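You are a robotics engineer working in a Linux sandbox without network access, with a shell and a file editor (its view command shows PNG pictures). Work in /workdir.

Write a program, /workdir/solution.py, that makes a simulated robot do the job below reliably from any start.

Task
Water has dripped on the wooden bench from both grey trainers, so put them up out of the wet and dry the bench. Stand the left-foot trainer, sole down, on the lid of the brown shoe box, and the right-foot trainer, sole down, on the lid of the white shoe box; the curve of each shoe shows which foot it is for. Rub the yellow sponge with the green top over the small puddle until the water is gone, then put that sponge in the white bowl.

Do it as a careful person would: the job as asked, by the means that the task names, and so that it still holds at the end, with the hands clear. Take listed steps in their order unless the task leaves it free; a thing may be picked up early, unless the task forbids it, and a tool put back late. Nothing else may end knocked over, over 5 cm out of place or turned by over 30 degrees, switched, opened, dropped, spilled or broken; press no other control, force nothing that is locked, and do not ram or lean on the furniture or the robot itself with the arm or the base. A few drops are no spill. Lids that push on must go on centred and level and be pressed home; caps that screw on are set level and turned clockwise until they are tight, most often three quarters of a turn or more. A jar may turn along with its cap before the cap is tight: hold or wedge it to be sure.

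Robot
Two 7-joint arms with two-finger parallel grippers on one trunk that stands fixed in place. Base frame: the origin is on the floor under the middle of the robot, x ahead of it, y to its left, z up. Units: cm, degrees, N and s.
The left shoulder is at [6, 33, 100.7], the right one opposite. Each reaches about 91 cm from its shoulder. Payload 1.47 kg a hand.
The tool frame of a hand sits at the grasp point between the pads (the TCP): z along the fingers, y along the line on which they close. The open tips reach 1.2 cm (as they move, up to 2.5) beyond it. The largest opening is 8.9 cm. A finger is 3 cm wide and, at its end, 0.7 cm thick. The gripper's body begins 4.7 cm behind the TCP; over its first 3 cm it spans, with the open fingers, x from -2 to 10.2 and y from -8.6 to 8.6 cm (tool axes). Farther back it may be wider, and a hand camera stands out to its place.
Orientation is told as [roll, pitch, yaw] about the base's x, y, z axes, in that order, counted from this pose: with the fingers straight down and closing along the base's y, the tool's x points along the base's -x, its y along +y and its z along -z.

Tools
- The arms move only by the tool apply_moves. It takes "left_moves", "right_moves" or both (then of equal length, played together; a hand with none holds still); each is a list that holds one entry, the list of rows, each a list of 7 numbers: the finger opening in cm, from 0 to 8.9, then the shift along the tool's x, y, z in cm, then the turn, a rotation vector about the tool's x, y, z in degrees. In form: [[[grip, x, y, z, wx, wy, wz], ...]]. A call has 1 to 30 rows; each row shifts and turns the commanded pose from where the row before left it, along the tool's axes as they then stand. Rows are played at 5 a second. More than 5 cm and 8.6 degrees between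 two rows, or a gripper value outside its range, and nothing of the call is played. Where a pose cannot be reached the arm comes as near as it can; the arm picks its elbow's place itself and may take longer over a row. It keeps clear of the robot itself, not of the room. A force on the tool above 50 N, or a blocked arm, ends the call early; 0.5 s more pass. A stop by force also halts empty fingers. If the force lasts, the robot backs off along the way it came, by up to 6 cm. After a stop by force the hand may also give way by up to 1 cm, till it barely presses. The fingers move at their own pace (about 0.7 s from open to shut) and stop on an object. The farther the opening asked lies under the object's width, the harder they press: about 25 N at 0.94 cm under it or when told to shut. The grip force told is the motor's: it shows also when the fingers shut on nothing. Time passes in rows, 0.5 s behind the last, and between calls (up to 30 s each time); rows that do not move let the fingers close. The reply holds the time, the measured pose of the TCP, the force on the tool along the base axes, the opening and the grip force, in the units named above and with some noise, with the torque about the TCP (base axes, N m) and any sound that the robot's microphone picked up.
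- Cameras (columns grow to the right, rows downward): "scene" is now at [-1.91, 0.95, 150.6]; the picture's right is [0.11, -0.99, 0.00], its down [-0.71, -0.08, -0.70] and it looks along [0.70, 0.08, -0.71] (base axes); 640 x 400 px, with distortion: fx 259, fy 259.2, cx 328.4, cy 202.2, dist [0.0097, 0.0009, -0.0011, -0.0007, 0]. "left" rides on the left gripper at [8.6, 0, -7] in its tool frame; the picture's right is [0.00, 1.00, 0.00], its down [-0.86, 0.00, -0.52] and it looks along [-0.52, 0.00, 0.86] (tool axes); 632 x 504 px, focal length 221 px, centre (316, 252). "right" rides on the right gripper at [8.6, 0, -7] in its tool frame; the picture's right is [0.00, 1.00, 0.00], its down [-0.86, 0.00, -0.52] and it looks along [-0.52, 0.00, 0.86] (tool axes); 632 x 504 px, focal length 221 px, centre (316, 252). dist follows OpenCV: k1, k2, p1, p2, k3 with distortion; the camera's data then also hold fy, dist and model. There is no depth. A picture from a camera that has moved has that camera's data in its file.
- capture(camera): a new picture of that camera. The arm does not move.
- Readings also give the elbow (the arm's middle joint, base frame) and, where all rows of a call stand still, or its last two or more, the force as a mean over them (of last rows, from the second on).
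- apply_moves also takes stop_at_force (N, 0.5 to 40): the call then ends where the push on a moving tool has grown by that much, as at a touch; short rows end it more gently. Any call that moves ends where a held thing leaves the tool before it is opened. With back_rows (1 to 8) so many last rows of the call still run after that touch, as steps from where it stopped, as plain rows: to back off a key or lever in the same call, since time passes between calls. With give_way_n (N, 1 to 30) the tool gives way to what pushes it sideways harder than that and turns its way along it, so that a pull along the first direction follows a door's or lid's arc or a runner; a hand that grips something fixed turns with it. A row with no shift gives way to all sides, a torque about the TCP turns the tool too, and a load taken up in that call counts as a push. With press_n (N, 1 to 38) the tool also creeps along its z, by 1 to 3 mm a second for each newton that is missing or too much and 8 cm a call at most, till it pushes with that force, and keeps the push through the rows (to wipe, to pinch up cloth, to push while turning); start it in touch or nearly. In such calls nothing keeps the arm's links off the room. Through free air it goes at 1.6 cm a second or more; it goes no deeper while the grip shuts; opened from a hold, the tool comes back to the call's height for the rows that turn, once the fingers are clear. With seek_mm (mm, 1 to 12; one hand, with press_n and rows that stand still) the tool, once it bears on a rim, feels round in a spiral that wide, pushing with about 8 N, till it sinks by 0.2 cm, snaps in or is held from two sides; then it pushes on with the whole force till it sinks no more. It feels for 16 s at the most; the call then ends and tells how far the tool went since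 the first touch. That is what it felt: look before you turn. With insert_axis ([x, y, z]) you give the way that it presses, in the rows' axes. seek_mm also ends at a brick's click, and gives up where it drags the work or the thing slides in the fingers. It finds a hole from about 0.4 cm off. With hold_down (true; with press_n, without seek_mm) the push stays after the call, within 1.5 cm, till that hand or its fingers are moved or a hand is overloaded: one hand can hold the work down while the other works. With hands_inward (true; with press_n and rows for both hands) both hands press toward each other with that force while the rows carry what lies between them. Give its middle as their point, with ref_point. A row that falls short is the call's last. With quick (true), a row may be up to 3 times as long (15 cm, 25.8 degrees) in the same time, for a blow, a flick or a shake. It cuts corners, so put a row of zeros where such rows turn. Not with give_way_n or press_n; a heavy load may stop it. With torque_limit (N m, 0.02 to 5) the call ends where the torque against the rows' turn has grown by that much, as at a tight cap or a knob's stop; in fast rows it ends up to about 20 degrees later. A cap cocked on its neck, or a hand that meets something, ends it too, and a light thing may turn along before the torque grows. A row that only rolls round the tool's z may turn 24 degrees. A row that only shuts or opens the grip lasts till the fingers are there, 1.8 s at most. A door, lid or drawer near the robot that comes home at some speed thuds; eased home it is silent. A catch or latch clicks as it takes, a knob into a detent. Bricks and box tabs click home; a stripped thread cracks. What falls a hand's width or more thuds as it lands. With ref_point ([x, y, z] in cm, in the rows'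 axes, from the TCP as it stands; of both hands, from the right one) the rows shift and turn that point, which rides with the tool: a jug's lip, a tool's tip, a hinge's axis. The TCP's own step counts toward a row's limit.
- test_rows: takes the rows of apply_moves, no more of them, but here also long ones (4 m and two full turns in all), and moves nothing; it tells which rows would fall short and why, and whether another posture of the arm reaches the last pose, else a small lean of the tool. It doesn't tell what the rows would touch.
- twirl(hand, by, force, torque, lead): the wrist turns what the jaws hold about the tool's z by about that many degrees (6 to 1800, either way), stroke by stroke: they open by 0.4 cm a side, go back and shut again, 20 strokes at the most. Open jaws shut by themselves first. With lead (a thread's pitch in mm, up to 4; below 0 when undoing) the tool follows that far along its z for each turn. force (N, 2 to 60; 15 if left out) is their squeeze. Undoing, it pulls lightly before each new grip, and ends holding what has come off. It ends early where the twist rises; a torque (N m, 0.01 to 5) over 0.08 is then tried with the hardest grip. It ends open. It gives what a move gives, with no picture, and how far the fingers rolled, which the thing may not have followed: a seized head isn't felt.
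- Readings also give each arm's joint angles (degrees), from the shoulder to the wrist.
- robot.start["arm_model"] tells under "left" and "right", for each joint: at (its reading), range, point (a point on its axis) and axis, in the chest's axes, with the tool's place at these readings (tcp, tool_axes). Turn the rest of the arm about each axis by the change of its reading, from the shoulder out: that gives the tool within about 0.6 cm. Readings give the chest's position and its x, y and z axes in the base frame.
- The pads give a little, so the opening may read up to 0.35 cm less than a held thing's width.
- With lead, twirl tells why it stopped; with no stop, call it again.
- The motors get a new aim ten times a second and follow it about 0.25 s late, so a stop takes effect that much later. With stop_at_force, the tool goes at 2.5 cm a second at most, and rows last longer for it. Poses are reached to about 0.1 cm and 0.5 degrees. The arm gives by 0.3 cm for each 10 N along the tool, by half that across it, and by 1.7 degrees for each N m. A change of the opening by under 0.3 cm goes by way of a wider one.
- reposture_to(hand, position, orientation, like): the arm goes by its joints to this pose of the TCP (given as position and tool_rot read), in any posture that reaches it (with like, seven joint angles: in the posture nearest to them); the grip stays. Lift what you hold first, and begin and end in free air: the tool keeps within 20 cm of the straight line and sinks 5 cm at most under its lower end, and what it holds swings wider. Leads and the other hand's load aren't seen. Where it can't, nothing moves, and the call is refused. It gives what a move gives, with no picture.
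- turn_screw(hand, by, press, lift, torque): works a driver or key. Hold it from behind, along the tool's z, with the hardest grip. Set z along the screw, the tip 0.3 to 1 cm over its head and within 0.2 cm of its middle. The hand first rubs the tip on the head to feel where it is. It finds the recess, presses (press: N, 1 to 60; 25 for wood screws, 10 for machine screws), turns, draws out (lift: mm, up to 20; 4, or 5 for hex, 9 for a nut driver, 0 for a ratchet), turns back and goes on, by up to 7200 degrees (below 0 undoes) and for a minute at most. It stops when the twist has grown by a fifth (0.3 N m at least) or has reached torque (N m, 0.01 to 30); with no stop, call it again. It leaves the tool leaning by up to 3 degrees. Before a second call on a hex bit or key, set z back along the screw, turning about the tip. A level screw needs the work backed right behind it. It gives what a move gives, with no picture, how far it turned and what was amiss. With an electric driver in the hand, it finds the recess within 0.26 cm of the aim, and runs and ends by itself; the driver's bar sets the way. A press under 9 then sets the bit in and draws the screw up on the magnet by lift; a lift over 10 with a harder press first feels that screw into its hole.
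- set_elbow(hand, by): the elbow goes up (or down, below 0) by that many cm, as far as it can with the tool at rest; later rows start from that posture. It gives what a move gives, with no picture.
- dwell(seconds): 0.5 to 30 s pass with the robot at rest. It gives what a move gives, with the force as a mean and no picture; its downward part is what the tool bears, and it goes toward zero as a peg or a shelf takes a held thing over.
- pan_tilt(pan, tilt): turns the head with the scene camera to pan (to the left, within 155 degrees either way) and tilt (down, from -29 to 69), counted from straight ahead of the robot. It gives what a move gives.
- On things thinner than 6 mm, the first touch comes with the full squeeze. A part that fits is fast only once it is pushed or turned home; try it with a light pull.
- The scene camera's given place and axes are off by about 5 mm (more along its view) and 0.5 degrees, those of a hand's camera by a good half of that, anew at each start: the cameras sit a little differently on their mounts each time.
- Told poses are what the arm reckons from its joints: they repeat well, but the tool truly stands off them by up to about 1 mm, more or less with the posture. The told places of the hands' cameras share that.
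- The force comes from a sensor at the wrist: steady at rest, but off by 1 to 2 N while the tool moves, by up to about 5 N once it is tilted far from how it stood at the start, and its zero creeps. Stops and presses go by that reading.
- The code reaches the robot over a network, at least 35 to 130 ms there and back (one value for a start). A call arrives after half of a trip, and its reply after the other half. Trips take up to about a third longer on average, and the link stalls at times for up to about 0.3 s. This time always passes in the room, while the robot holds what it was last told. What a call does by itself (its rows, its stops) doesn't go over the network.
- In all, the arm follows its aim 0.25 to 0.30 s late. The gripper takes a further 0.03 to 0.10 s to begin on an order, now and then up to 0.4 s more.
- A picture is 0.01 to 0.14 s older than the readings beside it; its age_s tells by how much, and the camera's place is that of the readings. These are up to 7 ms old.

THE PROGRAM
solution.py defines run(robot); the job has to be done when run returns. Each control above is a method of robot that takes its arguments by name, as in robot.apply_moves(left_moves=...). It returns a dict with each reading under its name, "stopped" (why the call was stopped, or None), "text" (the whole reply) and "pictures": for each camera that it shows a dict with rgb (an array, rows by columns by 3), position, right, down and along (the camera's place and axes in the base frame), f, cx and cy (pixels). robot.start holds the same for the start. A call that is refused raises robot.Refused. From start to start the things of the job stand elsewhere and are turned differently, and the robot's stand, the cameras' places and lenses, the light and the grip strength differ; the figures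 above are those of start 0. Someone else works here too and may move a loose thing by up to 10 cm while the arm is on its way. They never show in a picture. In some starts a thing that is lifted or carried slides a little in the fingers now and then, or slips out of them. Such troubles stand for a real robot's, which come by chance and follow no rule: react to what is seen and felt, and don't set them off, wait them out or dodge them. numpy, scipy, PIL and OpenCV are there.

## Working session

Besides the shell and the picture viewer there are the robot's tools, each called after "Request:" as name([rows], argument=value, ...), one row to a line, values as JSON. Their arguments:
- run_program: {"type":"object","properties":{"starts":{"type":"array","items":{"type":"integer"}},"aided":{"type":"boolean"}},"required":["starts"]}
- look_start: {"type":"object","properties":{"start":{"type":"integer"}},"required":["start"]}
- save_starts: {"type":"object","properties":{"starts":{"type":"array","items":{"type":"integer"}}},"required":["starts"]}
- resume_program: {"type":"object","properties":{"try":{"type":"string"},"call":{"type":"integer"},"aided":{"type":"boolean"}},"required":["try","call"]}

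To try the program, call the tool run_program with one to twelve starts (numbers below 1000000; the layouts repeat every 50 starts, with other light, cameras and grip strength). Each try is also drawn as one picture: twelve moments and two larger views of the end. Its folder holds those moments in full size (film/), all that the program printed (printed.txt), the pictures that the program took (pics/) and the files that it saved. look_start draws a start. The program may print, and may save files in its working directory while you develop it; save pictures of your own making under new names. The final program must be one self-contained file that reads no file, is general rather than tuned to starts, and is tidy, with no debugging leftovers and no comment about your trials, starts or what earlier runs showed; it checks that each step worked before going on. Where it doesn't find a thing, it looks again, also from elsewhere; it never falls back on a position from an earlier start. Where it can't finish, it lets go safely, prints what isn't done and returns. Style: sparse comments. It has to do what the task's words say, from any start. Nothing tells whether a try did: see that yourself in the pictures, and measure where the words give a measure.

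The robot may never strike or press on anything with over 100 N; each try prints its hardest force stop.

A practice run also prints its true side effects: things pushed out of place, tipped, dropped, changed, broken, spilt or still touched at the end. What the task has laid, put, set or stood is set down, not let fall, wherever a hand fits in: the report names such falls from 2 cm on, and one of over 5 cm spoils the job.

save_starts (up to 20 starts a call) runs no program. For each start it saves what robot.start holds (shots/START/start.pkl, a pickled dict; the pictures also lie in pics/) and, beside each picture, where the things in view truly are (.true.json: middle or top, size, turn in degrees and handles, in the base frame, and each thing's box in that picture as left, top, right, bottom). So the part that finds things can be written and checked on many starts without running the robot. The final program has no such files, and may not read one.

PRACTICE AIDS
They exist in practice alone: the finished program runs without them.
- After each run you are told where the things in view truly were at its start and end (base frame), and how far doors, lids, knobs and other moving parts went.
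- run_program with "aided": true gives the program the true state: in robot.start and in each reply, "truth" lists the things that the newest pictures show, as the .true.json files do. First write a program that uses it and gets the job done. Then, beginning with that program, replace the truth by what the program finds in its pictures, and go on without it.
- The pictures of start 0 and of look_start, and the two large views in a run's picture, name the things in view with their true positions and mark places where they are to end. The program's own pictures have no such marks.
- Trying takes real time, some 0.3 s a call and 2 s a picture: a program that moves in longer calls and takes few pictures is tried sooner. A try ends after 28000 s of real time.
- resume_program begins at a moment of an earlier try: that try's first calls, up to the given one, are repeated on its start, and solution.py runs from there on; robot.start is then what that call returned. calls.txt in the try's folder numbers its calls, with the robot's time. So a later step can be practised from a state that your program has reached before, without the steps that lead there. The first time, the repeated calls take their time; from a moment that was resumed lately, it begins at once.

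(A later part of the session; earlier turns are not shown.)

```bash
cd /workdir && cat src/a_geom.py src/b_see.py
```

```text
"""Stand each trainer on its shoe box, wipe up the puddle and leave the sponge in the bowl.

Lengths are in cm, angles in degrees, poses in the base frame.
"""
from collections import Counter, namedtuple
from copy import copy
from dataclasses import dataclass, replace
from functools import lru_cache, partial
from itertools import product

import cv2
import numpy as np
from scipy import ndimage
from scipy.spatial import cKDTree
from scipy.spatial.transform import Rotation

X, Y, Z = np.eye(3)
BENCH = 78.0
BOX_SIZE = (31.9, 19.9, 12.0)
LID = BENCH + BOX_SIZE[2]
BOWL_RADIUS, BOWL_HEIGHT = 9.4, 8.0
SPONGE_SIZES = ((9.6, 6.6, 3.2), (9.6, 3.2, 6.6))

# Cross-sections of a trainer from heel to toe:
# place, half width on the inner and on the outer side, sole, top, half width at the top.
TRAINER_SECTIONS = np.array([
    [-15.1, 1.1, 1.0, 0.6, 4.4, 0.5],
    [-14.0, 3.1, 3.0, 0.3, 7.2, 0.7],
    [-12.3, 4.3, 4.2, 0.1, 9.6, 1.5],
    [-10.0, 4.8, 4.8, 0.1, 8.4, 3.5],
    [-7.5, 5.0, 5.1, 0.2, 8.1, 3.8],
    [-5.0, 4.9, 5.3, 0.2, 8.8, 2.8],
    [-2.0, 5.1, 5.7, 0.2, 9.6, 1.8],
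    [1.5, 5.6, 6.1, 0.2, 8.7, 2.3],
    [5.0, 6.3, 6.2, 0.2, 7.7, 2.2],
    [8.5, 6.0, 5.6, 0.7, 6.5, 2.0],
    [11.5, 5.1, 4.3, 1.4, 5.9, 1.5],
    [13.8, 3.7, 2.4, 2.2, 5.3, 1.1],
    [15.4, 1.4, 0.4, 3.0, 4.3, 0.3],
])
# Edge of the dark collar from heel to tongue: place, half width, height.
TRAINER_COLLAR = np.array([
    [-12.8, 0.0, 9.3], [-12.4, 1.4, 9.3], [-11.7, 2.8, 8.7], [-10.1, 3.7, 7.9],
    [-8.3, 4.0, 7.6], [-6.5, 3.7, 7.9], [-4.9, 2.9, 8.5], [-3.4, 1.4, 9.3],
])


class Trouble(Exception):
    """A step did not work."""


# ---------------------------------------------------------------- geometry

def unit(v):
    return v / (np.linalg.norm(v, axis=-1, keepdims=True) + 1e-12)


def turn(axis, angle):
    return Rotation.from_rotvec(np.radians(angle) * np.asarray(axis, float)).as_matrix()


def turn_between(a, b):
    return Rotation.from_matrix(a.T @ b).as_rotvec(degrees=True)


def wrap(angle, period=360.0):
    return (angle + period / 2) % period - period / 2


def bearing(v):
    return np.degrees(np.arctan2(v[1], v[0]))


def ramp(value, zero, one):
    return np.clip((value - zero) / (one - zero), 0, 1)


@dataclass(frozen=True, eq=False)
class Pose:
    p: np.ndarray
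    R: np.ndarray

    def __matmul__(self, other):
        return Pose(self.p + self.R @ other.p, self.R @ other.R)

    def __add__(self, shift):
        return Pose(self.p + shift, self.R)

    def __sub__(self, shift):
        return Pose(self.p - shift, self.R)

    def inverse(self):
        return Pose(-self.p @ self.R, self.R.T)

    def world(self, points):
        return np.asarray(points) @ self.R.T + self.p

    def local(self, points):
        return (np.asarray(points) - self.p) @ self.R

    def near(self, other, distance, angle):
        return (np.linalg.norm(self.p - other.p) < distance
                and np.linalg.norm(turn_between(self.R, other.R)) < angle)

    @property
    def heading(self):
        return bearing(self.R[:, 0])

    @property
    def tilt(self):
        return np.degrees(np.arccos(np.clip(self.R[2, 2], -1, 1)))


def standing(x, y, z, heading=0.0):
    return Pose(np.array([x, y, z], float), turn(Z, heading))


FINGERS_DOWN = np.diag([1.0, -1.0, -1.0])


def hand_pose(p, heading=0.0, pitch=0.0, roll=0.0):
    """The hand's camera is on the side of heading, and pitch lifts the fingers that way."""
    R = turn(Z, heading) @ turn(X, roll) @ turn(Y, -pitch) @ FINGERS_DOWN
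    return Pose(np.array(p, float), R)


# ---------------------------------------------------------------- shapes

def frustum(first, second, spacing=1.5):
    """Points on the solid between two rectangles, each (x0, x1, y0, y1, z)."""
    first, second = np.array(first, float), np.array(second, float)
    spans = first[1] - first[0], first[3] - first[2], second[4] - first[4]
    steps = [np.linspace(0, 1, int(abs(span) / spacing) + 2) for span in spans]
    u, v, w = np.array([s for s in product(*steps) if 0 in s or 1 in s]).T
    x0, x1, y0, y1, z = (first + np.outer(w, second - first)).T
    return np.column_stack([x0 + u * (x1 - x0), y0 + v * (y1 - y0), z])


def slab(length, width, bottom, top, spacing=1.5):
    outline = (-length / 2, length / 2, -width / 2, width / 2)
    return frustum((*outline, bottom), (*outline, top), spacing)


def outside(*excess):
    """Signed distance from a block, given the excess over each of its bounds."""
    excess = np.stack(excess)
    return np.linalg.norm(np.maximum(excess, 0), axis=0) + np.minimum(excess.max(axis=0), 0)


class Block:
    """Like all shapes, it has its origin under its middle and x along its length.

    outlines lists (convex pieces, the colours that fill their outline in a picture).
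    """

    def __init__(self, size, colours, pieces=None):
        self.size = size
        self.pieces = pieces or [slab(size[0], size[1], 0, size[2])]
        self.outlines = [(self.pieces, colours)]
        self.levels = (0.1 * size[2], 0.9 * size[2])

    def gap(self, points):
        x, y, z = points.T
        return outside(abs(x) - self.size[0] / 2, abs(y) - self.size[1] / 2, z - self.size[2])


class Bowl:
    size = (2 * BOWL_RADIUS, 2 * BOWL_RADIUS, BOWL_HEIGHT)
    levels = (BOWL_HEIGHT,)

    def __init__(self):
        rim = np.array([turn(Z, a) @ [BOWL_RADIUS, 0, BOWL_HEIGHT] for a in range(0, 360, 6)])
        self.rim = rim
        self.pieces = [np.vstack([rim, rim * [0.82, 0.82, 0.45], rim * [0.45, 0.45, 0]])]
        self.outlines = [([rim], ("pale", "white"))]

    @staticmethod
    def gap(points):
        r, z = np.hypot(points[:, 0], points[:, 1]), points[:, 2]
        hollow = 7.6 - np.hypot(np.maximum(r - 1.6, 0), z - 8.6)
        below_rim = np.maximum(hollow, r - BOWL_RADIUS)
        return np.where(z < BOWL_HEIGHT, below_rim, np.hypot(r - BOWL_RADIUS, z - BOWL_HEIGHT))


class Trainer:
    size = (30.4, 11.9, 11.6)
    levels = (0.5, 5.0)

    def __init__(self, foot):
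        self.outer = 1 if foot == "left" else -1
        rise = np.array([0, 0.1, 0.3, 0.5, 0.7, 0.87, 1])
        bulge = np.array([0.9, 1, 0.96, 0.85, 0.66, 0.38, 0])
        rings = []
        for x, inner_half, outer_half, sole, top, top_half in TRAINER_SECTIONS:
            y = np.r_[top_half + (outer_half - top_half) * bulge,
                      -top_half - (inner_half - top_half) * bulge]
            z = np.tile(sole + (top - sole) * rise, 2)
            rings.append(np.column_stack([np.full(len(y), x), self.outer * y, z]))
        self.pieces = [np.vstack([a, (a + b) / 2, b]) for a, b in zip(rings, rings[1:])]
        self.pieces.append(frustum((-14.2, -13, -0.7, 0.7, 7.5), (-15.2, -13.6, -0.7, 0.7, 11.5)))
        collar = np.vstack([TRAINER_COLLAR, TRAINER_COLLAR * [1, -1, 1]])
        self.outlines = [(self.pieces, ("neutral", "grey")), ([collar], ("dark",))]
        points = np.vstack(rings)
        self.sole = points[points[:, 2] < 0.25]

    @staticmethod
    def gap(points):
        x, y, z = points.T
        half = np.interp(x, TRAINER_SECTIONS[:, 0], TRAINER_SECTIONS[:, 1:3].max(axis=1))
        top = np.interp(x, [-13, -11, -1, 8, 15], [11.6, 9.4, 9.8, 6.8, 4.8])
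        return outside(abs(x) - 15.4, abs(y) - half, z - top)


def shoe_box(*colours):
    length, width, height = BOX_SIZE
    body = slab(length - 0.8, width - 0.8, 0, height - 3.6, 3.0)
    return Block(BOX_SIZE, colours, [body, slab(length, width, height - 3.6, height, 3.0)])


TRAINERS = {foot: Trainer(foot) for foot in ("left", "right")}
SHAPES = {
    "brown box": [shoe_box("brown")],
    "white box": [shoe_box("pale", "white", "neutral")],
    "bowl": [Bowl()],
    "sponge": [Block(size, ("sponge",)) for size in SPONGE_SIZES],
    "left trainer": [TRAINERS["left"]],
    "right trainer": [TRAINERS["right"]],
}


@dataclass(frozen=True, eq=False)
class Thing:
    shape: object
    pose: Pose
    score: float = 0.0
    seen: float = 0.0

    @property
    def middle(self):
        return self.pose.world([0, 0, self.shape.size[2] / 2])

    def pieces(self):
        return [self.pose.world(piece) for piece in self.shape.pieces]

    def points(self):
        return np.vstack(self.pieces())

    def gap(self, points):
        return self.shape.gap(self.pose.local(points))


def clearance(points, things, radius=0.0):
    return min((np.min(thing.gap(points) - radius) for thing in things), default=np.inf)


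@lru_cache(maxsize=None)
def gripper_pieces(opening):
    """Convex parts of the gripper in the tool frame."""
    tip, knuckle_y, knuckle_z = (np.interp(opening, [0, 5.5, 8.9], values) for values in
                                 ([2.5, 2.2, 1.2], [5.1, 7.5, 8.7], [-4.3, -5.5, -7.0]))
    pad = opening / 2
    finger = [
        frustum((-1.5, 1.5, pad, pad + 0.7, tip), (-1.5, 1.5, pad, pad + 0.7, tip - 1)),
        frustum((-1.5, 1.5, pad, pad + 1.4, tip - 1), (-1.5, 1.5, pad, pad + 1.4, tip - 4.3)),
        frustum((-1.3, 1.3, pad, pad + 1.8, tip - 4.3), (-1.3, 1.3, 0, knuckle_y, knuckle_z), 0.9),
        frustum((-0.7, 0.7, 4, knuckle_y, knuckle_z), (-0.7, 0.7, 4, 5.2, knuckle_z - 2.5)),
    ]
    body = [
        frustum((-2.3, 3.0, -5.2, 5.2, -4.7), (-3.8, 3.8, -4.7, 4.7, -15.5)),
        frustum((-5.6, -3.0, -2.5, 2.5, -8.6), (-5.6, -3.0, -2.5, 2.5, -12.2)),
    ]
    return finger + [piece * [1, -1, 1] for piece in finger] + body


HAND_CAMERA = frustum((8.0, 11.2, -1.4, 1.4, -6.7), (3.8, 8.0, -1.0, 1.0, -13.0))
BALL = unit(np.array([s for s in product((-1.0, 0.0, 1.0), repeat=3) if any(s)]))


def hand_points(pose, opening):
    return pose.world(np.vstack(gripper_pieces(opening) + [HAND_CAMERA]))


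# ---------------------------------------------------------------- seeing

def colour_channels(rgb):
    """Log ratios: warmth (wood against grey), redness beyond that of wood, and lightness."""
    r, g, b = np.log(cv2.GaussianBlur(rgb.astype(np.float32), (0, 0), 0.8) + 6).transpose(2, 0, 1)
    return np.dstack([r - b, r - g - 0.43 * (r - b), (r + g + b) / 3])


def colour_balance(rgb):
    """A camera's own tint, from what is grey in its picture, and its lightness of wood."""
    pixels = colour_channels(rgb).reshape(-1, 3)
    warmth = np.clip(100 * pixels[:, :1] + 100, 0, 255).astype(np.uint8)
    wood = cv2.threshold(warmth, 0, 1, cv2.THRESH_OTSU)[1].ravel() > 0
    return np.r_[np.median(pixels[~wood, :2], axis=0), np.median(pixels[wood, 2])]


class View:
    """One picture: its geometry, its colour maps, and what the robot hides in it."""

    def __init__(self, picture, balance):
        self.eye = np.array(picture["position"], float)
        self.axes = np.array([picture[key] for key in ("right", "down", "along")], float)
        self.lens = np.array([[picture["f"], 0, picture["cx"] - 0.5],
                              [0, picture.get("fy", picture["f"]), picture["cy"] - 0.5],
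                              [0, 0, 1]], float)
        self.dist = np.array(picture.get("dist", np.zeros(5)), float)
        warm, red, light = (colour_channels(picture["rgb"]) - balance).transpose(2, 0, 1)
        self.size = warm.shape
        sponge = ramp(red, -0.06, -0.16)
        neutral = ramp(warm, 0.32, 0.12) * ramp(red, -0.2, -0.1)
        tan = cv2.GaussianBlur(red, (0, 0), 1.0) + 0.015 * ramp(light, 0.0, -0.35)
        self.maps = {
            "warmth": warm,
            "redness": red,
            "light": light,
            "wood": ramp(warm, 0.3, 0.4) * (1 - sponge),
            "brown": ramp(tan, 0.024, 0.05) * ramp(warm, 0.1, 0.2),
            "neutral": neutral,
            "grey": neutral * ramp(light, 0.7, 0.3),
            "pale": neutral * ramp(light, 0.0, 0.35),
            "white": neutral * ramp(light, 0.3, 0.7),
            "dark": ramp(light, 0.2, -0.4),
            "sponge": sponge * ramp(light, -1.3, -1.0),
            "green": ramp(red, -0.15, -0.3) * ramp(warm, 0.35, 0.15),
            "yellow": sponge * ramp(warm, 0.3, 0.5),
        }
        self.hidden = np.zeros(self.size, np.uint8)

    def with_blockers(self, pieces):
        view = copy(self)
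        view.hidden = cv2.dilate(self.mask(pieces), np.ones((9, 9), np.uint8))
        return view

    def project(self, points):
        q = (points - self.eye) @ self.axes.T
        x, y = (q[..., i] / np.maximum(q[..., 2], 0.1) for i in (0, 1))
        k1, k2, p1, p2, k3 = self.dist
        r2 = np.minimum(x * x + y * y, 4.0)
        gain = 1 + r2 * (k1 + r2 * (k2 + r2 * k3)) + 2 * np.clip(p1 * y + p2 * x, -0.1, 0.1)
        bent = np.stack([x * gain + p2 * r2, y * gain + p1 * r2], axis=-1)
        return np.clip(bent * self.lens.diagonal()[:2] + self.lens[:2, 2], -8000, 8000)

    def rays(self, pixels):
        flat = cv2.undistortPoints(np.ascontiguousarray(pixels)[:, None], self.lens, self.dist)
        return unit(np.column_stack([flat[:, 0], np.ones(len(flat))]) @ self.axes)

    def mask(self, pieces):
        mask = np.zeros(self.size, np.uint8)
        for piece in pieces:
            ahead = piece[(piece - self.eye) @ self.axes[2] > 0.5]
            if len(ahead) > 2:
                hull = cv2.convexHull(np.round(16 * self.project(ahead)).astype(np.int32))
                cv2.fillConvexPoly(mask, hull, 1, shift=4)
        return mask

    def read(self, image, grid, beyond=0.0):
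        """The values of an image at a 2-D array of points in the room."""
        return cv2.remap(image.astype(np.float32, copy=False),
                         self.project(grid).astype(np.float32), None, cv2.INTER_LINEAR,
                         borderValue=beyond)

    def hidden_from(self, thing, others):
        def distance(other):
            return np.linalg.norm(other.middle - self.eye)

        def in_front(other):
            rise = other.pose.p[2] - thing.pose.p[2]
            return rise > 0 if abs(rise) > 8 else distance(other) < distance(thing)

        return self.hidden | self.mask([p for o in others if in_front(o) for p in o.pieces()])


def match_outline(view, pieces, colours, hidden, reach):
    """Compare the expected outline with the picture's edges within reach of it.

    Gives the visible outline points, their outward normals, the offsets of the edges
    (nan where there is none), the share of the outline in sight and how well it is filled.
    """
    mask = view.mask(pieces)
    contours = cv2.findContours(mask, cv2.RETR_EXTERNAL, cv2.CHAIN_APPROX_NONE)[0]
    inside = mask > hidden
    if inside.sum() < 20:
        return None
    contour = max(contours, key=len)[:, 0].astype(float)
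    pixels, tangents = (ndimage.gaussian_filter1d(contour, sigma, 0, order, mode="wrap")
                        [::1 + len(contour) // 160] for sigma, order in ((1, 0), (3, 1)))
    cloud = np.vstack(pieces)
    nearest = cKDTree(view.project(cloud)).query(pixels)[1]
    depth = np.linalg.norm(cloud[nearest] - view.eye, axis=1)
    rays = view.rays(pixels)
    points = view.eye + rays * depth[:, None]
    normals = unit(np.cross(rays, view.rays(pixels + tangents)))

    step = max(0.08, 0.6 * np.median(depth) / view.lens[0, 0])
    span, window = int(reach / step) + 1, max(4, int(0.4 * reach / step))
    offsets = (np.arange(-span - window, span + window) + 0.5) * step
    lines = points[:, None] + normals[:, None] * offsets[:, None]
    covered = view.read(hidden, lines, 1.0) > 0
    visible = ~covered[:, span:span + 2 * window].any(axis=1)
    if visible.sum() < 8:
        return None
    kernel = np.r_[np.linspace(0.5, 1.5, window), -np.linspace(1.5, 0.5, window)] / window
    profiles = np.where(covered, np.nan, [view.read(view.maps[c], lines) for c in colours])
    windows = np.lib.stride_tricks.sliding_window_view(profiles, 2 * window, axis=2)
    strength = np.nan_to_num(windows @ kernel).max(axis=0)
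    places = np.arange(-span, span + 1) * step
    best = np.argmax(strength - 0.2 * (places / reach) ** 2, axis=1)
    found = np.where(strength[np.arange(len(best)), best] > 0.3, places[best], np.nan)
    fill = view.maps[colours[0]][inside].mean()
    return points[visible], normals[visible], found[visible], visible.mean(), fill


# Ways a thing may move, of the shifts along and the turns about its own x, y and z.
FLAT, PINCHED = [0, 1, 5], [0, 1, 2, 4, 5]


def fit(thing, views, others=(), reaches=(3.0, 2.0, 1.3, 0.9, 0.9), freedom=FLAT):
    """Move the thing until its outlines lie on those in the views, and score the result."""
    hidden = [view.hidden_from(thing, others) for view in views]
    for reach in reaches:
        slopes, offsets, scores, seen = [], [], [], []
        for view, cover in zip(views, hidden):
            grain = 0.25 + np.linalg.norm(thing.middle - view.eye) / 150
            for index, (pieces, colours) in enumerate(thing.shape.outlines):
                match = match_outline(view, [thing.pose.world(p) for p in pieces], colours,
                                      cover, max(reach, 2 * grain))
                if match:
                    points, normals, found, share, fill = match
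                    good = np.isfinite(found)
                    normals = normals @ thing.pose.R
                    lever = np.cross((points - thing.middle) @ thing.pose.R, normals) / 10
                    slopes.append(np.hstack([normals, lever])[good] / grain)
                    offsets.append(found[good] / grain)
                    agreement = np.sum(1 / (1 + offsets[-1] ** 2)) / len(found)
                    scores.append(agreement * ramp(fill, 0.3, 0.75))
                    seen.append(share * (index == 0))
        if sum(map(len, offsets)) < 10:
            return replace(thing, score=0.0, seen=max(seen, default=0.0))
        slope, offset = np.vstack(slopes)[:, freedom], np.concatenate(offsets)
        step = np.zeros(6)
        for scale in (2 * reach, reach, 0.7 * reach):
            weighted = slope.T / (1 + ((offset - slope @ step[freedom]) / scale) ** 2)
            step[freedom] = np.linalg.solve(weighted @ slope + 2 * np.eye(len(freedom)),
                                            weighted @ offset)
        spin = Rotation.from_rotvec(step[3:] / 10).as_matrix()
        middle = thing.pose.local(thing.middle)
        pose = thing.pose @ Pose(middle + step[:3] - spin @ middle, spin)
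        thing = Thing(thing.shape, pose, np.prod(scores) ** (1 / len(scores)), max(seen))
    return thing


def plane(xs, ys, z):
    return np.stack(np.broadcast_arrays(xs[:, None], ys[None, :], z), axis=-1)


def guesses(shape, view, level, around, count):
    """Poses where the shape's footprint best matches its colour, projected onto a level."""
    cell = 0.5 if shape.size[0] < 12 else 1.0
    xs, ys = np.arange(0, 125, cell), np.arange(-100, 100, cell)
    if around is None:
        wood = view.read(view.maps["wood"], plane(xs, ys, BENCH)).cumsum(axis=1) * cell
        allowed = (wood > 5) & (wood < wood[:, -1:] - 5)
    else:
        allowed = np.hypot(xs[:, None] - around[0], ys - around[1]) < 16
    colour = np.where(view.hidden, 0.4, view.maps[shape.outlines[0][1][0]])
    filled = np.min([view.read(colour, plane(xs, ys, level + height), 0.4)
                     for height in shape.levels], axis=0)
    half = int((np.hypot(*shape.size[:2]) / 2) / cell) + 4
    headings = np.arange(0, 180, 15)
    answers = []
    for heading in headings:
        corners = standing(0, 0, 0, heading).world(np.vstack(shape.pieces))[:, 1::-1]
        inner = np.zeros((2 * half + 1,) * 2, np.float32)
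        hull = cv2.convexHull(np.round(corners / cell + half).astype(np.int32))
        cv2.fillConvexPoly(inner, hull, 1)
        ring = cv2.dilate(inner, np.ones((7, 7))) - inner
        answers.append(cv2.filter2D(filled, -1, inner / inner.sum() - ring / ring.sum()))
    best, which = np.max(answers, axis=0) * allowed, np.argmax(answers, axis=0)
    peaks = np.argwhere((best == ndimage.maximum_filter(best, half)) & (best > 0.2))
    peaks = sorted(map(tuple, peaks), key=lambda peak: -best[peak])[:count]
    return [standing(xs[i], ys[j], level, headings[which[i, j]]) for i, j in peaks]


def cover_of(things, view):
    mask = view.mask([piece for thing in things for piece in thing.pieces()])
    return view.hidden | cv2.dilate(mask, np.ones((5, 5), np.uint8))


def plausible(name, thing, view, others, expected=False):
    """Whether the thing rests on something, is clear of the others and has its colours."""
    if thing.pose.p[2] > LID - 1:
        if clearance(thing.pose.p[None] - 2 * Z, others) > -1:
            return False
    elif thing.pose.p[2] < BENCH + 1:
        rim = thing.pose.world(slab(*np.add(thing.shape.size[:2], 5), 0, 0, 1.0))[None]
        bare = view.read(cover_of([thing, *others], view), rim, 1.0) == 0
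        if bare.sum() > 12 and view.read(view.maps["wood"], rim)[bare].mean() < 0.45:
            return False
    if name == "sponge":
        inside = view.mask(thing.pieces()) > view.hidden
        green, yellow = (view.maps[colour][inside].sum() for colour in ("green", "yellow"))
        if green + yellow <= 0.5 * inside.sum() or (not expected and green < 0.05 * yellow):
            return False
    level_with = [other for other in others if abs(other.pose.p[2] - thing.pose.p[2]) < 8
                  and other.shape not in SHAPES["sponge"]]
    return clearance(thing.middle[None], level_with) > 0


def search(name, view, others, level=BENCH, around=None):
    """All that looks like the named thing on a level, round a point or anywhere on the bench."""
    found = []
    for shape in SHAPES[name]:
        trainer = isinstance(shape, Trainer)
        for pose in guesses(shape, view, level, around, 4 if around is None else 2):
            for flip in (0, 180) if trainer else (0,):
                thing = Thing(shape, pose @ standing(0, 0, 0, flip))
                thing = fit(thing, [view], others, (3.5, 2.5))
                if thing.score > 0.15:
                    found.append(fit(thing, [view], others, (2.0, 1.3, 0.9, 0.9)))
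    return found


def holds_sponge(bowl, view):
    inside = view.mask([bowl.pose.world(bowl.shape.rim * [0.8, 0.8, 1])])
    return view.maps["sponge"][inside > view.hidden].sum() > 0.08 * inside.sum()


def leftness(trainer, view, others):
    """How much closer, in cm, a left foot's curve lies to the outline than a right foot's."""
    misfits = []
    for shape in TRAINERS.values():
        thing = fit(Thing(shape, trainer.pose), [view], others)
        if thing.score < 0.5 or thing.seen < 0.7:
            return 0.0
        offsets = match_outline(view, thing.pieces(), shape.outlines[0][1],
                                view.hidden_from(thing, others), 1.0)[2]
        misfits.append(np.nanmean(np.minimum(abs(offsets - np.nanmedian(offsets)), 0.4)))
    return misfits[1] - misfits[0]


BENCH_GRID = plane(np.arange(10, 100, 0.5), np.arange(-70, 70, 0.5), BENCH)
WET = 0.1


def wetness(view, things):
    """How much greyer than the wood around it each bench point looks; nan where hidden."""
    warmth = np.clip(200 * view.read(view.maps["warmth"], BENCH_GRID) + 40, 0, 255)
    contrast = cv2.medianBlur(warmth.astype(np.uint8), 35) - cv2.GaussianBlur(warmth, (0, 0), 0.6)
    hidden = view.read(cover_of(things, view), BENCH_GRID, 1.0) > 0
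    return np.where(ndimage.binary_dilation(hidden, iterations=2), np.nan, contrast / 200)


def find_puddle(view, things, around):
    """The points of the clearest grey film near a point that the wood shows through."""
    wet = wetness(view, things)
    warmth, redness, light = (view.read(view.maps[name], BENCH_GRID)
                              for name in ("warmth", "redness", "light"))
    labels, count = ndimage.label(ndimage.binary_opening(wet > WET, iterations=2))
    patches = [np.zeros_like(labels, bool)]
    for patch in (labels == label for label in range(1, count + 1)):
        distance = ndimage.distance_transform_cdt(~patch)
        shore = (distance > 2) & (distance < 8) & np.isfinite(wet)
        near = np.linalg.norm(BENCH_GRID[patch].mean(axis=0) - around) < 35
        if near and 40 < patch.sum() < 700 and shore.sum() > 60:
            shade = np.median(light[shore]) - np.percentile(light[patch], 20)
            clear = np.percentile(warmth[patch], 70) > 0.18 and abs(np.median(redness[patch])) < 0.08
            if clear and np.mean(warmth[shore] > 0.25) > 0.97 and -0.12 < shade < 0.25:
                patches.append(patch)
    return BENCH_GRID[max(patches, key=lambda patch: np.sum(np.minimum(wet[patch], 0.2) - WET))]
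```

```bash
cd /workdir && cat src/c_arm.py src/d_plan.py
```

```text
# ---------------------------------------------------------------- the robot

WIDE_OPEN = 8.9
UPPER_ARM, FOREARM = 29.8, 35.1
HAND_LENGTH, WRIST_OFFSET = 24.7, 7.6
ROWS_PER_CALL = 30
TOOL_AT_ZERO = np.diag([-1.0, 1.0, -1.0])
TRAVEL_HEIGHT = LID + 17


def lean_and_heading(pose):
    """Split a hand's turn into a heading and a lean, a rotation vector in that heading's axes."""
    up = -pose.R[:, 2]
    lean = unit(np.cross(Z, up)) * np.arccos(np.clip(up[2], -1, 1))
    heading = bearing(Rotation.from_rotvec(-lean).apply(pose.R[:, 0]))
    return lean @ turn(Z, heading), heading


class Arm:
    """One arm. load is the thing that it holds, placed in the tool frame."""

    def __init__(self, rig, name):
        self.rig, self.name = rig, name
        self.side = 1 if name == "left" else -1
        self.shoulder = np.array([6.0, 33.0 * self.side, 100.7])
        self.parking = hand_pose((29, 56 * self.side, 120), 75 * self.side)
        self.opening = WIDE_OPEN
        self.load = None

    def reading(self, key):
        return np.array(self.rig.readings[f"{self.name}_{key}"], float)

    @property
    def pose(self):
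        R = Rotation.from_euler("xyz", self.reading("tool_rot"), degrees=True).as_matrix()
        return Pose(self.reading("position"), R @ TOOL_AT_ZERO)

    @property
    def holding(self):
        return self.reading("opening") > 0.2 and self.reading("finger_force") > 1.5

    @property
    def weight(self):
        return -self.reading("ft_force")[2]

    def azimuth(self, point):
        return bearing(point - self.shoulder)

    def twist(self, pose):
        """How far the last joint is from the middle of its range."""
        return wrap(lean_and_heading(pose)[1] - self.azimuth(pose.world(-HAND_LENGTH * Z)))

    def wrist(self, pose):
        """The wrist's place and the forearm's direction, with the elbow high."""
        root, fingers = pose.world(-HAND_LENGTH * Z), pose.R[:, 2]
        forearm = root - self.shoulder
        for _ in range(3):
            wrist = root - WRIST_OFFSET * unit(forearm - (forearm @ fingers) * fingers)
            span = np.linalg.norm(wrist - self.shoulder)
            line = (wrist - self.shoulder) / span
            cosine = (span ** 2 + FOREARM ** 2 - UPPER_ARM ** 2) / (2 * span * FOREARM)
            dip = np.arccos(min(cosine, 1)) + np.radians(12.7)
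            forearm = line * np.cos(dip) - unit(Z - line[2] * line) * np.sin(dip)
        return wrist, forearm

    def spare(self, pose):
        """The reach that is left at a pose; below 0 where the arm cannot take it."""
        span = np.linalg.norm(self.wrist(pose)[0] - self.shoulder)
        return min(UPPER_ARM + FOREARM - span, span - 15, (165 - abs(self.twist(pose))) / 5)

    def strain(self, pose):
        """A cost for a nearly straight wrist, which may flip over."""
        forearm, fingers = self.wrist(pose)[1], pose.R[:, 2]
        aside = unit(np.cross(Z, forearm))
        down = np.arctan2(fingers @ np.cross(aside, forearm), fingers @ forearm)
        return max(24 - np.degrees(down + 0.3 * abs(fingers @ aside)), 0) / 8

    def raised(self, pose):
        """The pose lifted over all that is on the boxes, and drawn in as far as its reach asks."""
        pose = pose + max(TRAVEL_HEIGHT - pose.p[2], 0) * Z
        line = self.wrist(pose)[0] - self.shoulder
        excess = max(np.linalg.norm(line) - UPPER_ARM - FOREARM + 2, 0)
        return pose - 1.2 * excess * unit(line * [1, 1, 0])

    def leaned(self, pose):
        """The pose with the wrist leaned toward the shoulder as far as its reach asks."""
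        for _ in range(10):
            line = self.wrist(pose)[0] - self.shoulder
            if np.linalg.norm(line) > UPPER_ARM + FOREARM - 1:
                pose = Pose(pose.p, turn(unit(np.cross(pose.R[:, 2], line)), 2) @ pose.R)
        return pose

    def room(self, pose, opening, things):
        """The least gap between the things and the hand, wrist or forearm at a pose."""
        wrist, forearm = self.wrist(pose)
        outward = self.side * unit(np.cross(forearm, pose.R[:, 2]))
        centres = np.vstack([
            pose.world(np.outer([-17, -21, -25, -28], Z)),
            wrist + np.outer(np.arange(1, -32, -3), forearm),
            wrist + np.outer([1, -2, -5, -8], forearm) + 4.6 * outward,
        ])
        return min(clearance(hand_points(pose, opening), things), clearance(centres, things, 4.8))

    def finger_pieces(self):
        return list(map(self.pose.world, gripper_pieces(round(float(self.reading("opening")), 1))))

    def load_pieces(self):
        return list(map(self.pose.world, self.load.pieces())) if self.load else []

    def limb_pieces(self):
        pose = self.pose
        joints = [self.shoulder + 7 * BALL, self.reading("elbow") + 5 * Z + 8 * BALL,
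                  self.wrist(pose)[0] + 8 * BALL, pose.world(-28 * Z) + 6 * BALL,
                  pose.world(-15 * Z) + 5 * BALL]
        return [np.vstack(pair) for pair in zip(joints, joints[1:])] + [pose.world(HAND_CAMERA)]

    def rows(self, start, goal, pace):
        """An eased straight move on which the hand turns the way that its last joint allows."""
        (lean, heading), (goal_lean, goal_heading) = map(lean_and_heading, (start, goal))
        untwist = self.twist(goal) - self.twist(start)
        sweep = untwist + wrap(goal_heading - heading - untwist)
        angle = abs(sweep) + np.degrees(np.linalg.norm(goal_lean - lean))
        count = int(max(np.linalg.norm(goal.p - start.p) / pace, angle / 8.4))
        shares = np.r_[0.5, np.ones(count), 0.5] / (count + 1)
        rows, last = [], start
        for t in np.cumsum(shares):
            R = Rotation.from_rotvec(lean + t * (goal_lean - lean)).as_matrix()
            pose = Pose(start.p + t * (goal.p - start.p),
                        turn(Z, heading + t * sweep) @ R @ FINGERS_DOWN)
            row = np.r_[self.opening, last.local(pose.p), turn_between(last.R, pose.R)]
            rows.append(row.tolist())
            last = pose
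        return rows

    def still(self):
        return [self.opening, 0, 0, 0, 0, 0, 0]

    def move(self, *goals, pace=4.5, **options):
        """Go through the goals, and tell whether a touch ended the move."""
        rows = [row for start, goal in zip((self.pose, *goals), goals)
                for row in self.rows(start, goal, pace)]
        touched = self.rig.play({self: rows}, **options)
        if not touched and "press_n" not in options and not self.pose.near(goals[-1], 1.5, 6):
            raise Trouble(f"the {self.name} arm falls short")
        return touched

    def feel(self, goal, force):
        return self.move(goal, pace=0.5, stop_at_force=force)

    def raise_elbow(self):
        if self.reading("elbow")[2] < self.shoulder[2] + 22:
            self.rig.call("set_elbow", hand=self.name, by=25)

    def unflip_wrist(self):
        """Turn a wrist that has flipped over back, stretched out high over the bench."""
        if self.reading("joint angles")[5] < 0:
            pose = hand_pose((62, 42 * self.side, 122), 10 * self.side, 55)
            self.move(pose)
            angles = Rotation.from_matrix(pose.R @ TOOL_AT_ZERO).as_euler("xyz", degrees=True)
            self.rig.call("reposture_to", hand=self.name, position=pose.p.tolist(),
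                          orientation=angles.tolist(), like=[0, -20, -20, 120, 0, 40, 45])
            self.move(self.parking)

    def set_opening(self, opening):
        self.opening = float(opening)
        self.rig.play({self: [self.still()]})

    def take(self, thing, opening):
        """Shut the fingers gently on the thing."""
        steps = np.linspace(self.opening, opening, int((self.opening - opening) / 0.45) + 1)
        self.opening = float(opening)
        rows = [[step, 0, 0, 0, 0, 0, 0] for step in steps[1:].tolist()]
        self.rig.play({self: rows + [self.still()] * 2})
        if self.reading("finger_force") < 3:
            self.rig.play({self: [self.still()] * 8})
        if not self.holding:
            raise Trouble("the fingers shut on nothing")
        self.load = replace(thing, pose=self.pose.inverse() @ thing.pose)

    def let_go(self, opening):
        self.load = None
        self.set_opening(opening)

    def look(self):
        return self.rig.look(self.name)


class Rig:
    """The robot with its latest readings."""

    def __init__(self, robot):
        self.robot = robot
        self.readings = dict(robot.start)
        self.balance = {camera: colour_balance(picture["rgb"])
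                        for camera, picture in robot.start["pictures"].items()}
        self.arms = [Arm(self, "left"), Arm(self, "right")]
        self.head_offset = np.zeros(3)

    def call(self, control, **arguments):
        try:
            reply = getattr(self.robot, control)(**arguments)
        except self.robot.Refused as refusal:
            raise Trouble(f"{control} is refused: {refusal}") from None
        self.readings.update(reply)
        return reply

    def play(self, moves, **options):
        length = max(map(len, moves.values()))
        moves = {f"{arm.name}_moves": rows + [arm.still()] * (length - len(rows))
                 for arm, rows in moves.items()}
        for first in range(0, length, ROWS_PER_CALL):
            part = {key: [rows[first:first + ROWS_PER_CALL]] for key, rows in moves.items()}
            stopped = self.call("apply_moves", **part, **options)["stopped"]
            for arm in self.arms:
                if arm.load and (not arm.holding or "left the tool" in (stopped or "")):
                    arm.load = None
                    raise Trouble(f"the {arm.name} hand has lost its hold")
            if stopped and "as much as was asked" in stopped:
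                return True
            if stopped:
                raise Trouble(stopped)
        return False

    def park(self, but=None):
        """Lift the empty hands clear and take them out of the head camera's way."""
        moves = {}
        for arm in self.arms:
            pose = arm.pose
            if arm is not but and not arm.load and not pose.near(arm.parking, 2, 8):
                raised = arm.raised(pose)
                moves[arm] = arm.rows(pose, raised, 3.5)
                arm.opening = WIDE_OPEN
                moves[arm] += arm.rows(raised, arm.parking, 4.5)
        if moves:
            self.play(moves)
        for arm in moves:
            arm.unflip_wrist()

    def view(self, camera, picture):
        blockers = []
        for arm in self.arms:
            blockers += arm.finger_pieces() + arm.load_pieces()
            if arm.name != camera:
                blockers += arm.limb_pieces()
        view = View(picture, self.balance[camera]).with_blockers(blockers)
        if camera == "scene":
            view.eye += self.head_offset
        return view

    def look(self, camera):
        return self.view(camera, self.call("capture", camera=camera)["pictures"][camera])

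    def overview(self, pan=0.0):
        if not np.allclose(self.readings["head pan, tilt"], (pan, 48), atol=1):
            self.call("pan_tilt", pan=pan, tilt=48)
        return self.look("scene")


# ---------------------------------------------------------------- planning

HOVER = 15 * Z
COLLAR_OPENING, COLLAR_DEPTH = 5.0, 7.5
DRAG_OPENING = 2.0
SPONGE_SLACK, SPONGE_SQUEEZE = 1.6, 0.7
# Slant of the hand, and how far behind its middle the sponge is held.
SPONGE_HOLDS = ((0, 0), (10, 0.4), (22, 0.8), (33, 1.2), (33, 2.8), (43, 3.0))


def shortfall(value, wanted):
    return max(wanted - value, 0.0)


def cheapest(options, complaint):
    """The option with the least cost, which is its first entry."""
    best = min(options, key=lambda option: option[0], default=None)
    if best is None:
        raise Trouble(complaint)
    return best


def lid_places(arm, load, box):
    """Ways to stand a held trainer on a box: (cost, hand pose).

    For a far box the trainer is turned and drawn in a little, and lands on its near edge.
    """
    near = np.sign(box.pose.local(arm.shoulder)[1])
    for flip, skew, inward in product((0, 180), (0, -8, 8, -15, 15, -21, 21), (0, 1, 2, 3)):
        stance = standing(0, near * inward, BOX_SIZE[2], flip + skew)
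        margin = BOX_SIZE[1] / 2 - abs(stance.world(load.shape.sole)[:, 1]).max()
        toe_outward = (box.pose @ stance).R[1, 0] * arm.side > 0
        edge = 5.0 * np.sign(stance.R[1, 1]) * near * Y
        for lean in (0, 6, 12):
            R = turn(X, -lean * np.sign(edge[1]))
            hand = box.pose @ stance @ Pose(edge - R @ edge, R) @ load.pose.inverse()
            spare = arm.spare(hand + 2.5 * Z)
            if spare > -0.3:
                yield (abs(skew) / 10 + inward / 2 + lean / 4 + toe_outward
                       + 2 * shortfall(margin, 1.2) + 3 * shortfall(spare, 1.2)), hand


def collar_grips(arms, trainer, things):
    """Ways to pinch a side of the collar: (cost, arm, hand pose).

    The fingers slant toward the toe, which keeps it from drooping.
    """
    for arm, wall, (pitch, along) in product(arms, (1, -1), ((30, -6.7), (15, -7.0))):
        hand = trainer.pose @ hand_pose((along, 3.9 * wall, 6.55), 0, pitch, 10 * wall)
        spare = min(map(arm.spare, (hand, hand + HOVER, hand - COLLAR_DEPTH * hand.R[:, 2])))
        room = arm.room(hand, COLLAR_OPENING, things)
        if spare > 0 and room > 0.6:
            yield (shortfall(spare, 8) / 2 + 3 * shortfall(room, 2.5) + (30 - pitch) / 3
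                   + shortfall(arm.side * hand.p[1], 0) / 4 + arm.strain(hand)), arm, hand


def hanging(load):
    """A pinched trainer rolls until the side of its collar lies flat between the pads."""
    grip = load.pose.inverse()
    wall = np.sign(grip.p[1])
    roll = turn(X, wall * (7.5 if wall == load.shape.outer else 3.5))
    return replace(load, pose=Pose(grip.p, roll @ grip.R).inverse())


def out_of_collar(arm, hand, trainer, back):
    """Poses that set the open fingers upright, back from the tongue, and then draw them out."""
    grip = trainer.pose.inverse() @ hand
    straighten = turn(Y, np.degrees(np.arcsin(grip.R[0, 2])) - 10)
    upright = arm.leaned(trainer.pose @ Pose(grip.p + [-back, 0, 1.2], straighten @ grip.R))
    out = arm.leaned(upright - 7 * upright.R[:, 2])
    return upright, out, arm.leaned(Pose(out.p, hand.R))


def sponge_grips(arms, sponge, things):
    """Ways to take the sponge across its width: (cost, arm, hand pose)."""
    _, width, height = sponge.shape.size
    for arm, flip, (pitch, back) in product(arms, (0, 180), SPONGE_HOLDS):
        rise = max(height - 2.8, 0.85) + 2.7 * np.cos(np.radians(pitch - 34))
        hand = sponge.pose @ standing(0, 0, 0, flip) @ hand_pose((-back, 0, rise), 0, pitch)
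        spare = min(arm.spare(hand), arm.spare(hand + HOVER))
        room = arm.room(hand, width + SPONGE_SLACK, things) if spare > 0.5 else 0
        if room > 1.0:
            yield (abs(pitch - 30) / 30 + shortfall(1.2, back) / 2 + abs(arm.twist(hand)) / 90
                   + shortfall(room, 3) + shortfall(spare, 4) / 2 + arm.strain(hand)), arm, hand


def drags(arms, sponge, things):
    """Ways to draw the sponge into the open by the fingertips: (cost, arm, hand pose, shift)."""
    length, width, height = sponge.shape.size
    for heading, distance in product((0, -25, 25, -50, 50), (4, 7, 10, 14, 19)):
        back = turn(Z, heading) @ X
        shifts = np.outer(np.linspace(0, -distance, 4), back)
        gaps = [clearance(sponge.points() + shift, things) for shift in shifts]
        end = replace(sponge, pose=sponge.pose + shifts[-1])
        grips = [grip[0] for grip in sponge_grips(arms, end, things)]
        if not grips or min(gaps) < min(gaps[0] - 0.1, 1.0):
            continue
        radius = 1 / np.max(abs(back @ sponge.pose.R)[:2] * 2 / [length, width])
        spot = sponge.pose.p + 0.42 * radius * back + height * Z
        for arm, pitch in product(arms, (20, 32)):
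            hand = hand_pose(spot, heading, pitch) @ Pose(np.array([1.5, 0, -2.5]), np.eye(3))
            room = min(arm.room(hand + shift, DRAG_OPENING, things) for shift in shifts)
            last = hand + shifts[-1]
            if room > 0.5 and min(arm.spare(hand + HOVER), arm.spare(last)) > 0.5:
                yield (min(grips) + distance / 8 + abs(heading) / 50 + pitch / 40
                       + 2 * shortfall(room, 2.5) + arm.strain(last)), arm, hand, shifts[-1]


def bowl_places(arm, load, bowl, things):
    """Ways to lower the held sponge till it touches the bowl: (cost, hand pose, depth)."""
    opening = load.shape.size[1] + SPONGE_SLACK / 2
    sponge, fingers = load.points(), hand_points(standing(0, 0, 0), opening)
    for swing, pitch, short in product((0, -12, 12), (8, 18, 26, 32, 38, 45), (0, 0.9, 1.8, 2.7)):
        heading = arm.azimuth(bowl.pose.p) + swing
        R = hand_pose(bowl.pose.p, heading, pitch).R
        hand = Pose(bowl.pose.p + turn(Z, heading) @ [-short, 0, 2.6] - R @ load.middle, R)
        while (gap := bowl.gap(hand.world(sponge)).min()) < -0.05:
            hand = hand - gap * Z
        drop = 0.0
        while drop < 2 and bowl.gap(hand.world(fingers)).min() < 0.2:
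            hand, drop = hand + 0.25 * Z, drop + 0.25
        depth = BENCH + BOWL_HEIGHT - hand.world(sponge)[:, 2].min()
        spare = min(arm.spare(hand), arm.spare(over_rim(hand, depth)))
        room = arm.room(hand, opening, things) if spare > 0 else 0
        tilt, height = (hand @ load.pose).tilt, hand.world(load.middle)[2] - BENCH
        if room > 0.5 and drop < 2 and tilt < 28:
            yield (tilt / 20 + abs(swing) / 25 + 1.5 * shortfall(3.6, height) + drop
                   + 2 * shortfall(spare, 1.2) + shortfall(room, 2.5) ** 2), hand, depth


def over_rim(hand, depth):
    return hand + (depth + 2.5) * (Z - 0.2 * turn(Z, hand.heading) @ X)


def bench_places(arm, load, point, things):
    """Ways to hold the sponge flat on the bench at a point: (cost, hand pose)."""
    grip = load.pose.inverse()
    for swing in range(-105, 106, 15):
        hand = standing(*point[:2], BENCH, arm.azimuth(point) + swing - grip.heading) @ grip
        spare, room = arm.spare(hand), arm.room(hand, load.shape.size[1], things)
        if spare > 0 and room > 0.5:
            yield (abs(swing) / 60 + shortfall(spare, 10) + shortfall(room, 13) ** 2 / 12
                   + 2 * arm.strain(hand)), hand


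def lookouts(arm, hand, things):
    """Ways to look past the held sponge at the place that it wipes: (cost, hand pose)."""
    for side, angle in product((1, -1), (100, 120, 140)):
        pose = hand + turn(Z, hand.heading + side * angle) @ [16, 0, 13]
        room = min(arm.room(pose, arm.opening, things),
                   clearance(pose.world(arm.load.points()), things))
        if arm.spare(pose) > 0 and room > 1:
            yield (2 * (side != arm.side) + angle / 40 + shortfall(room, 8)
                   + shortfall(arm.spare(pose), 6) + arm.strain(pose)), pose


def strokes(hand, water):
    """Shifts that take the fingers over all the water, lane by lane and back again."""
    frame = standing(*hand.world(2 * Z), hand.heading)
    spots = frame.local(water)
    low, high = spots.min(axis=0), spots.max(axis=0)
    count = int((high[0] - low[0]) / 3.5) + 1
    lanes = low[0] + (np.arange(count) + 0.5) * (high[0] - low[0]) / count
    ends = (low[1] - 1.5, high[1] + 1.5)
    path = [(x, y, 0) for index, x in enumerate(lanes) for y in ends[::(-1) ** index]]
    return np.array(path + path[-2::-1]) @ frame.R.T
```

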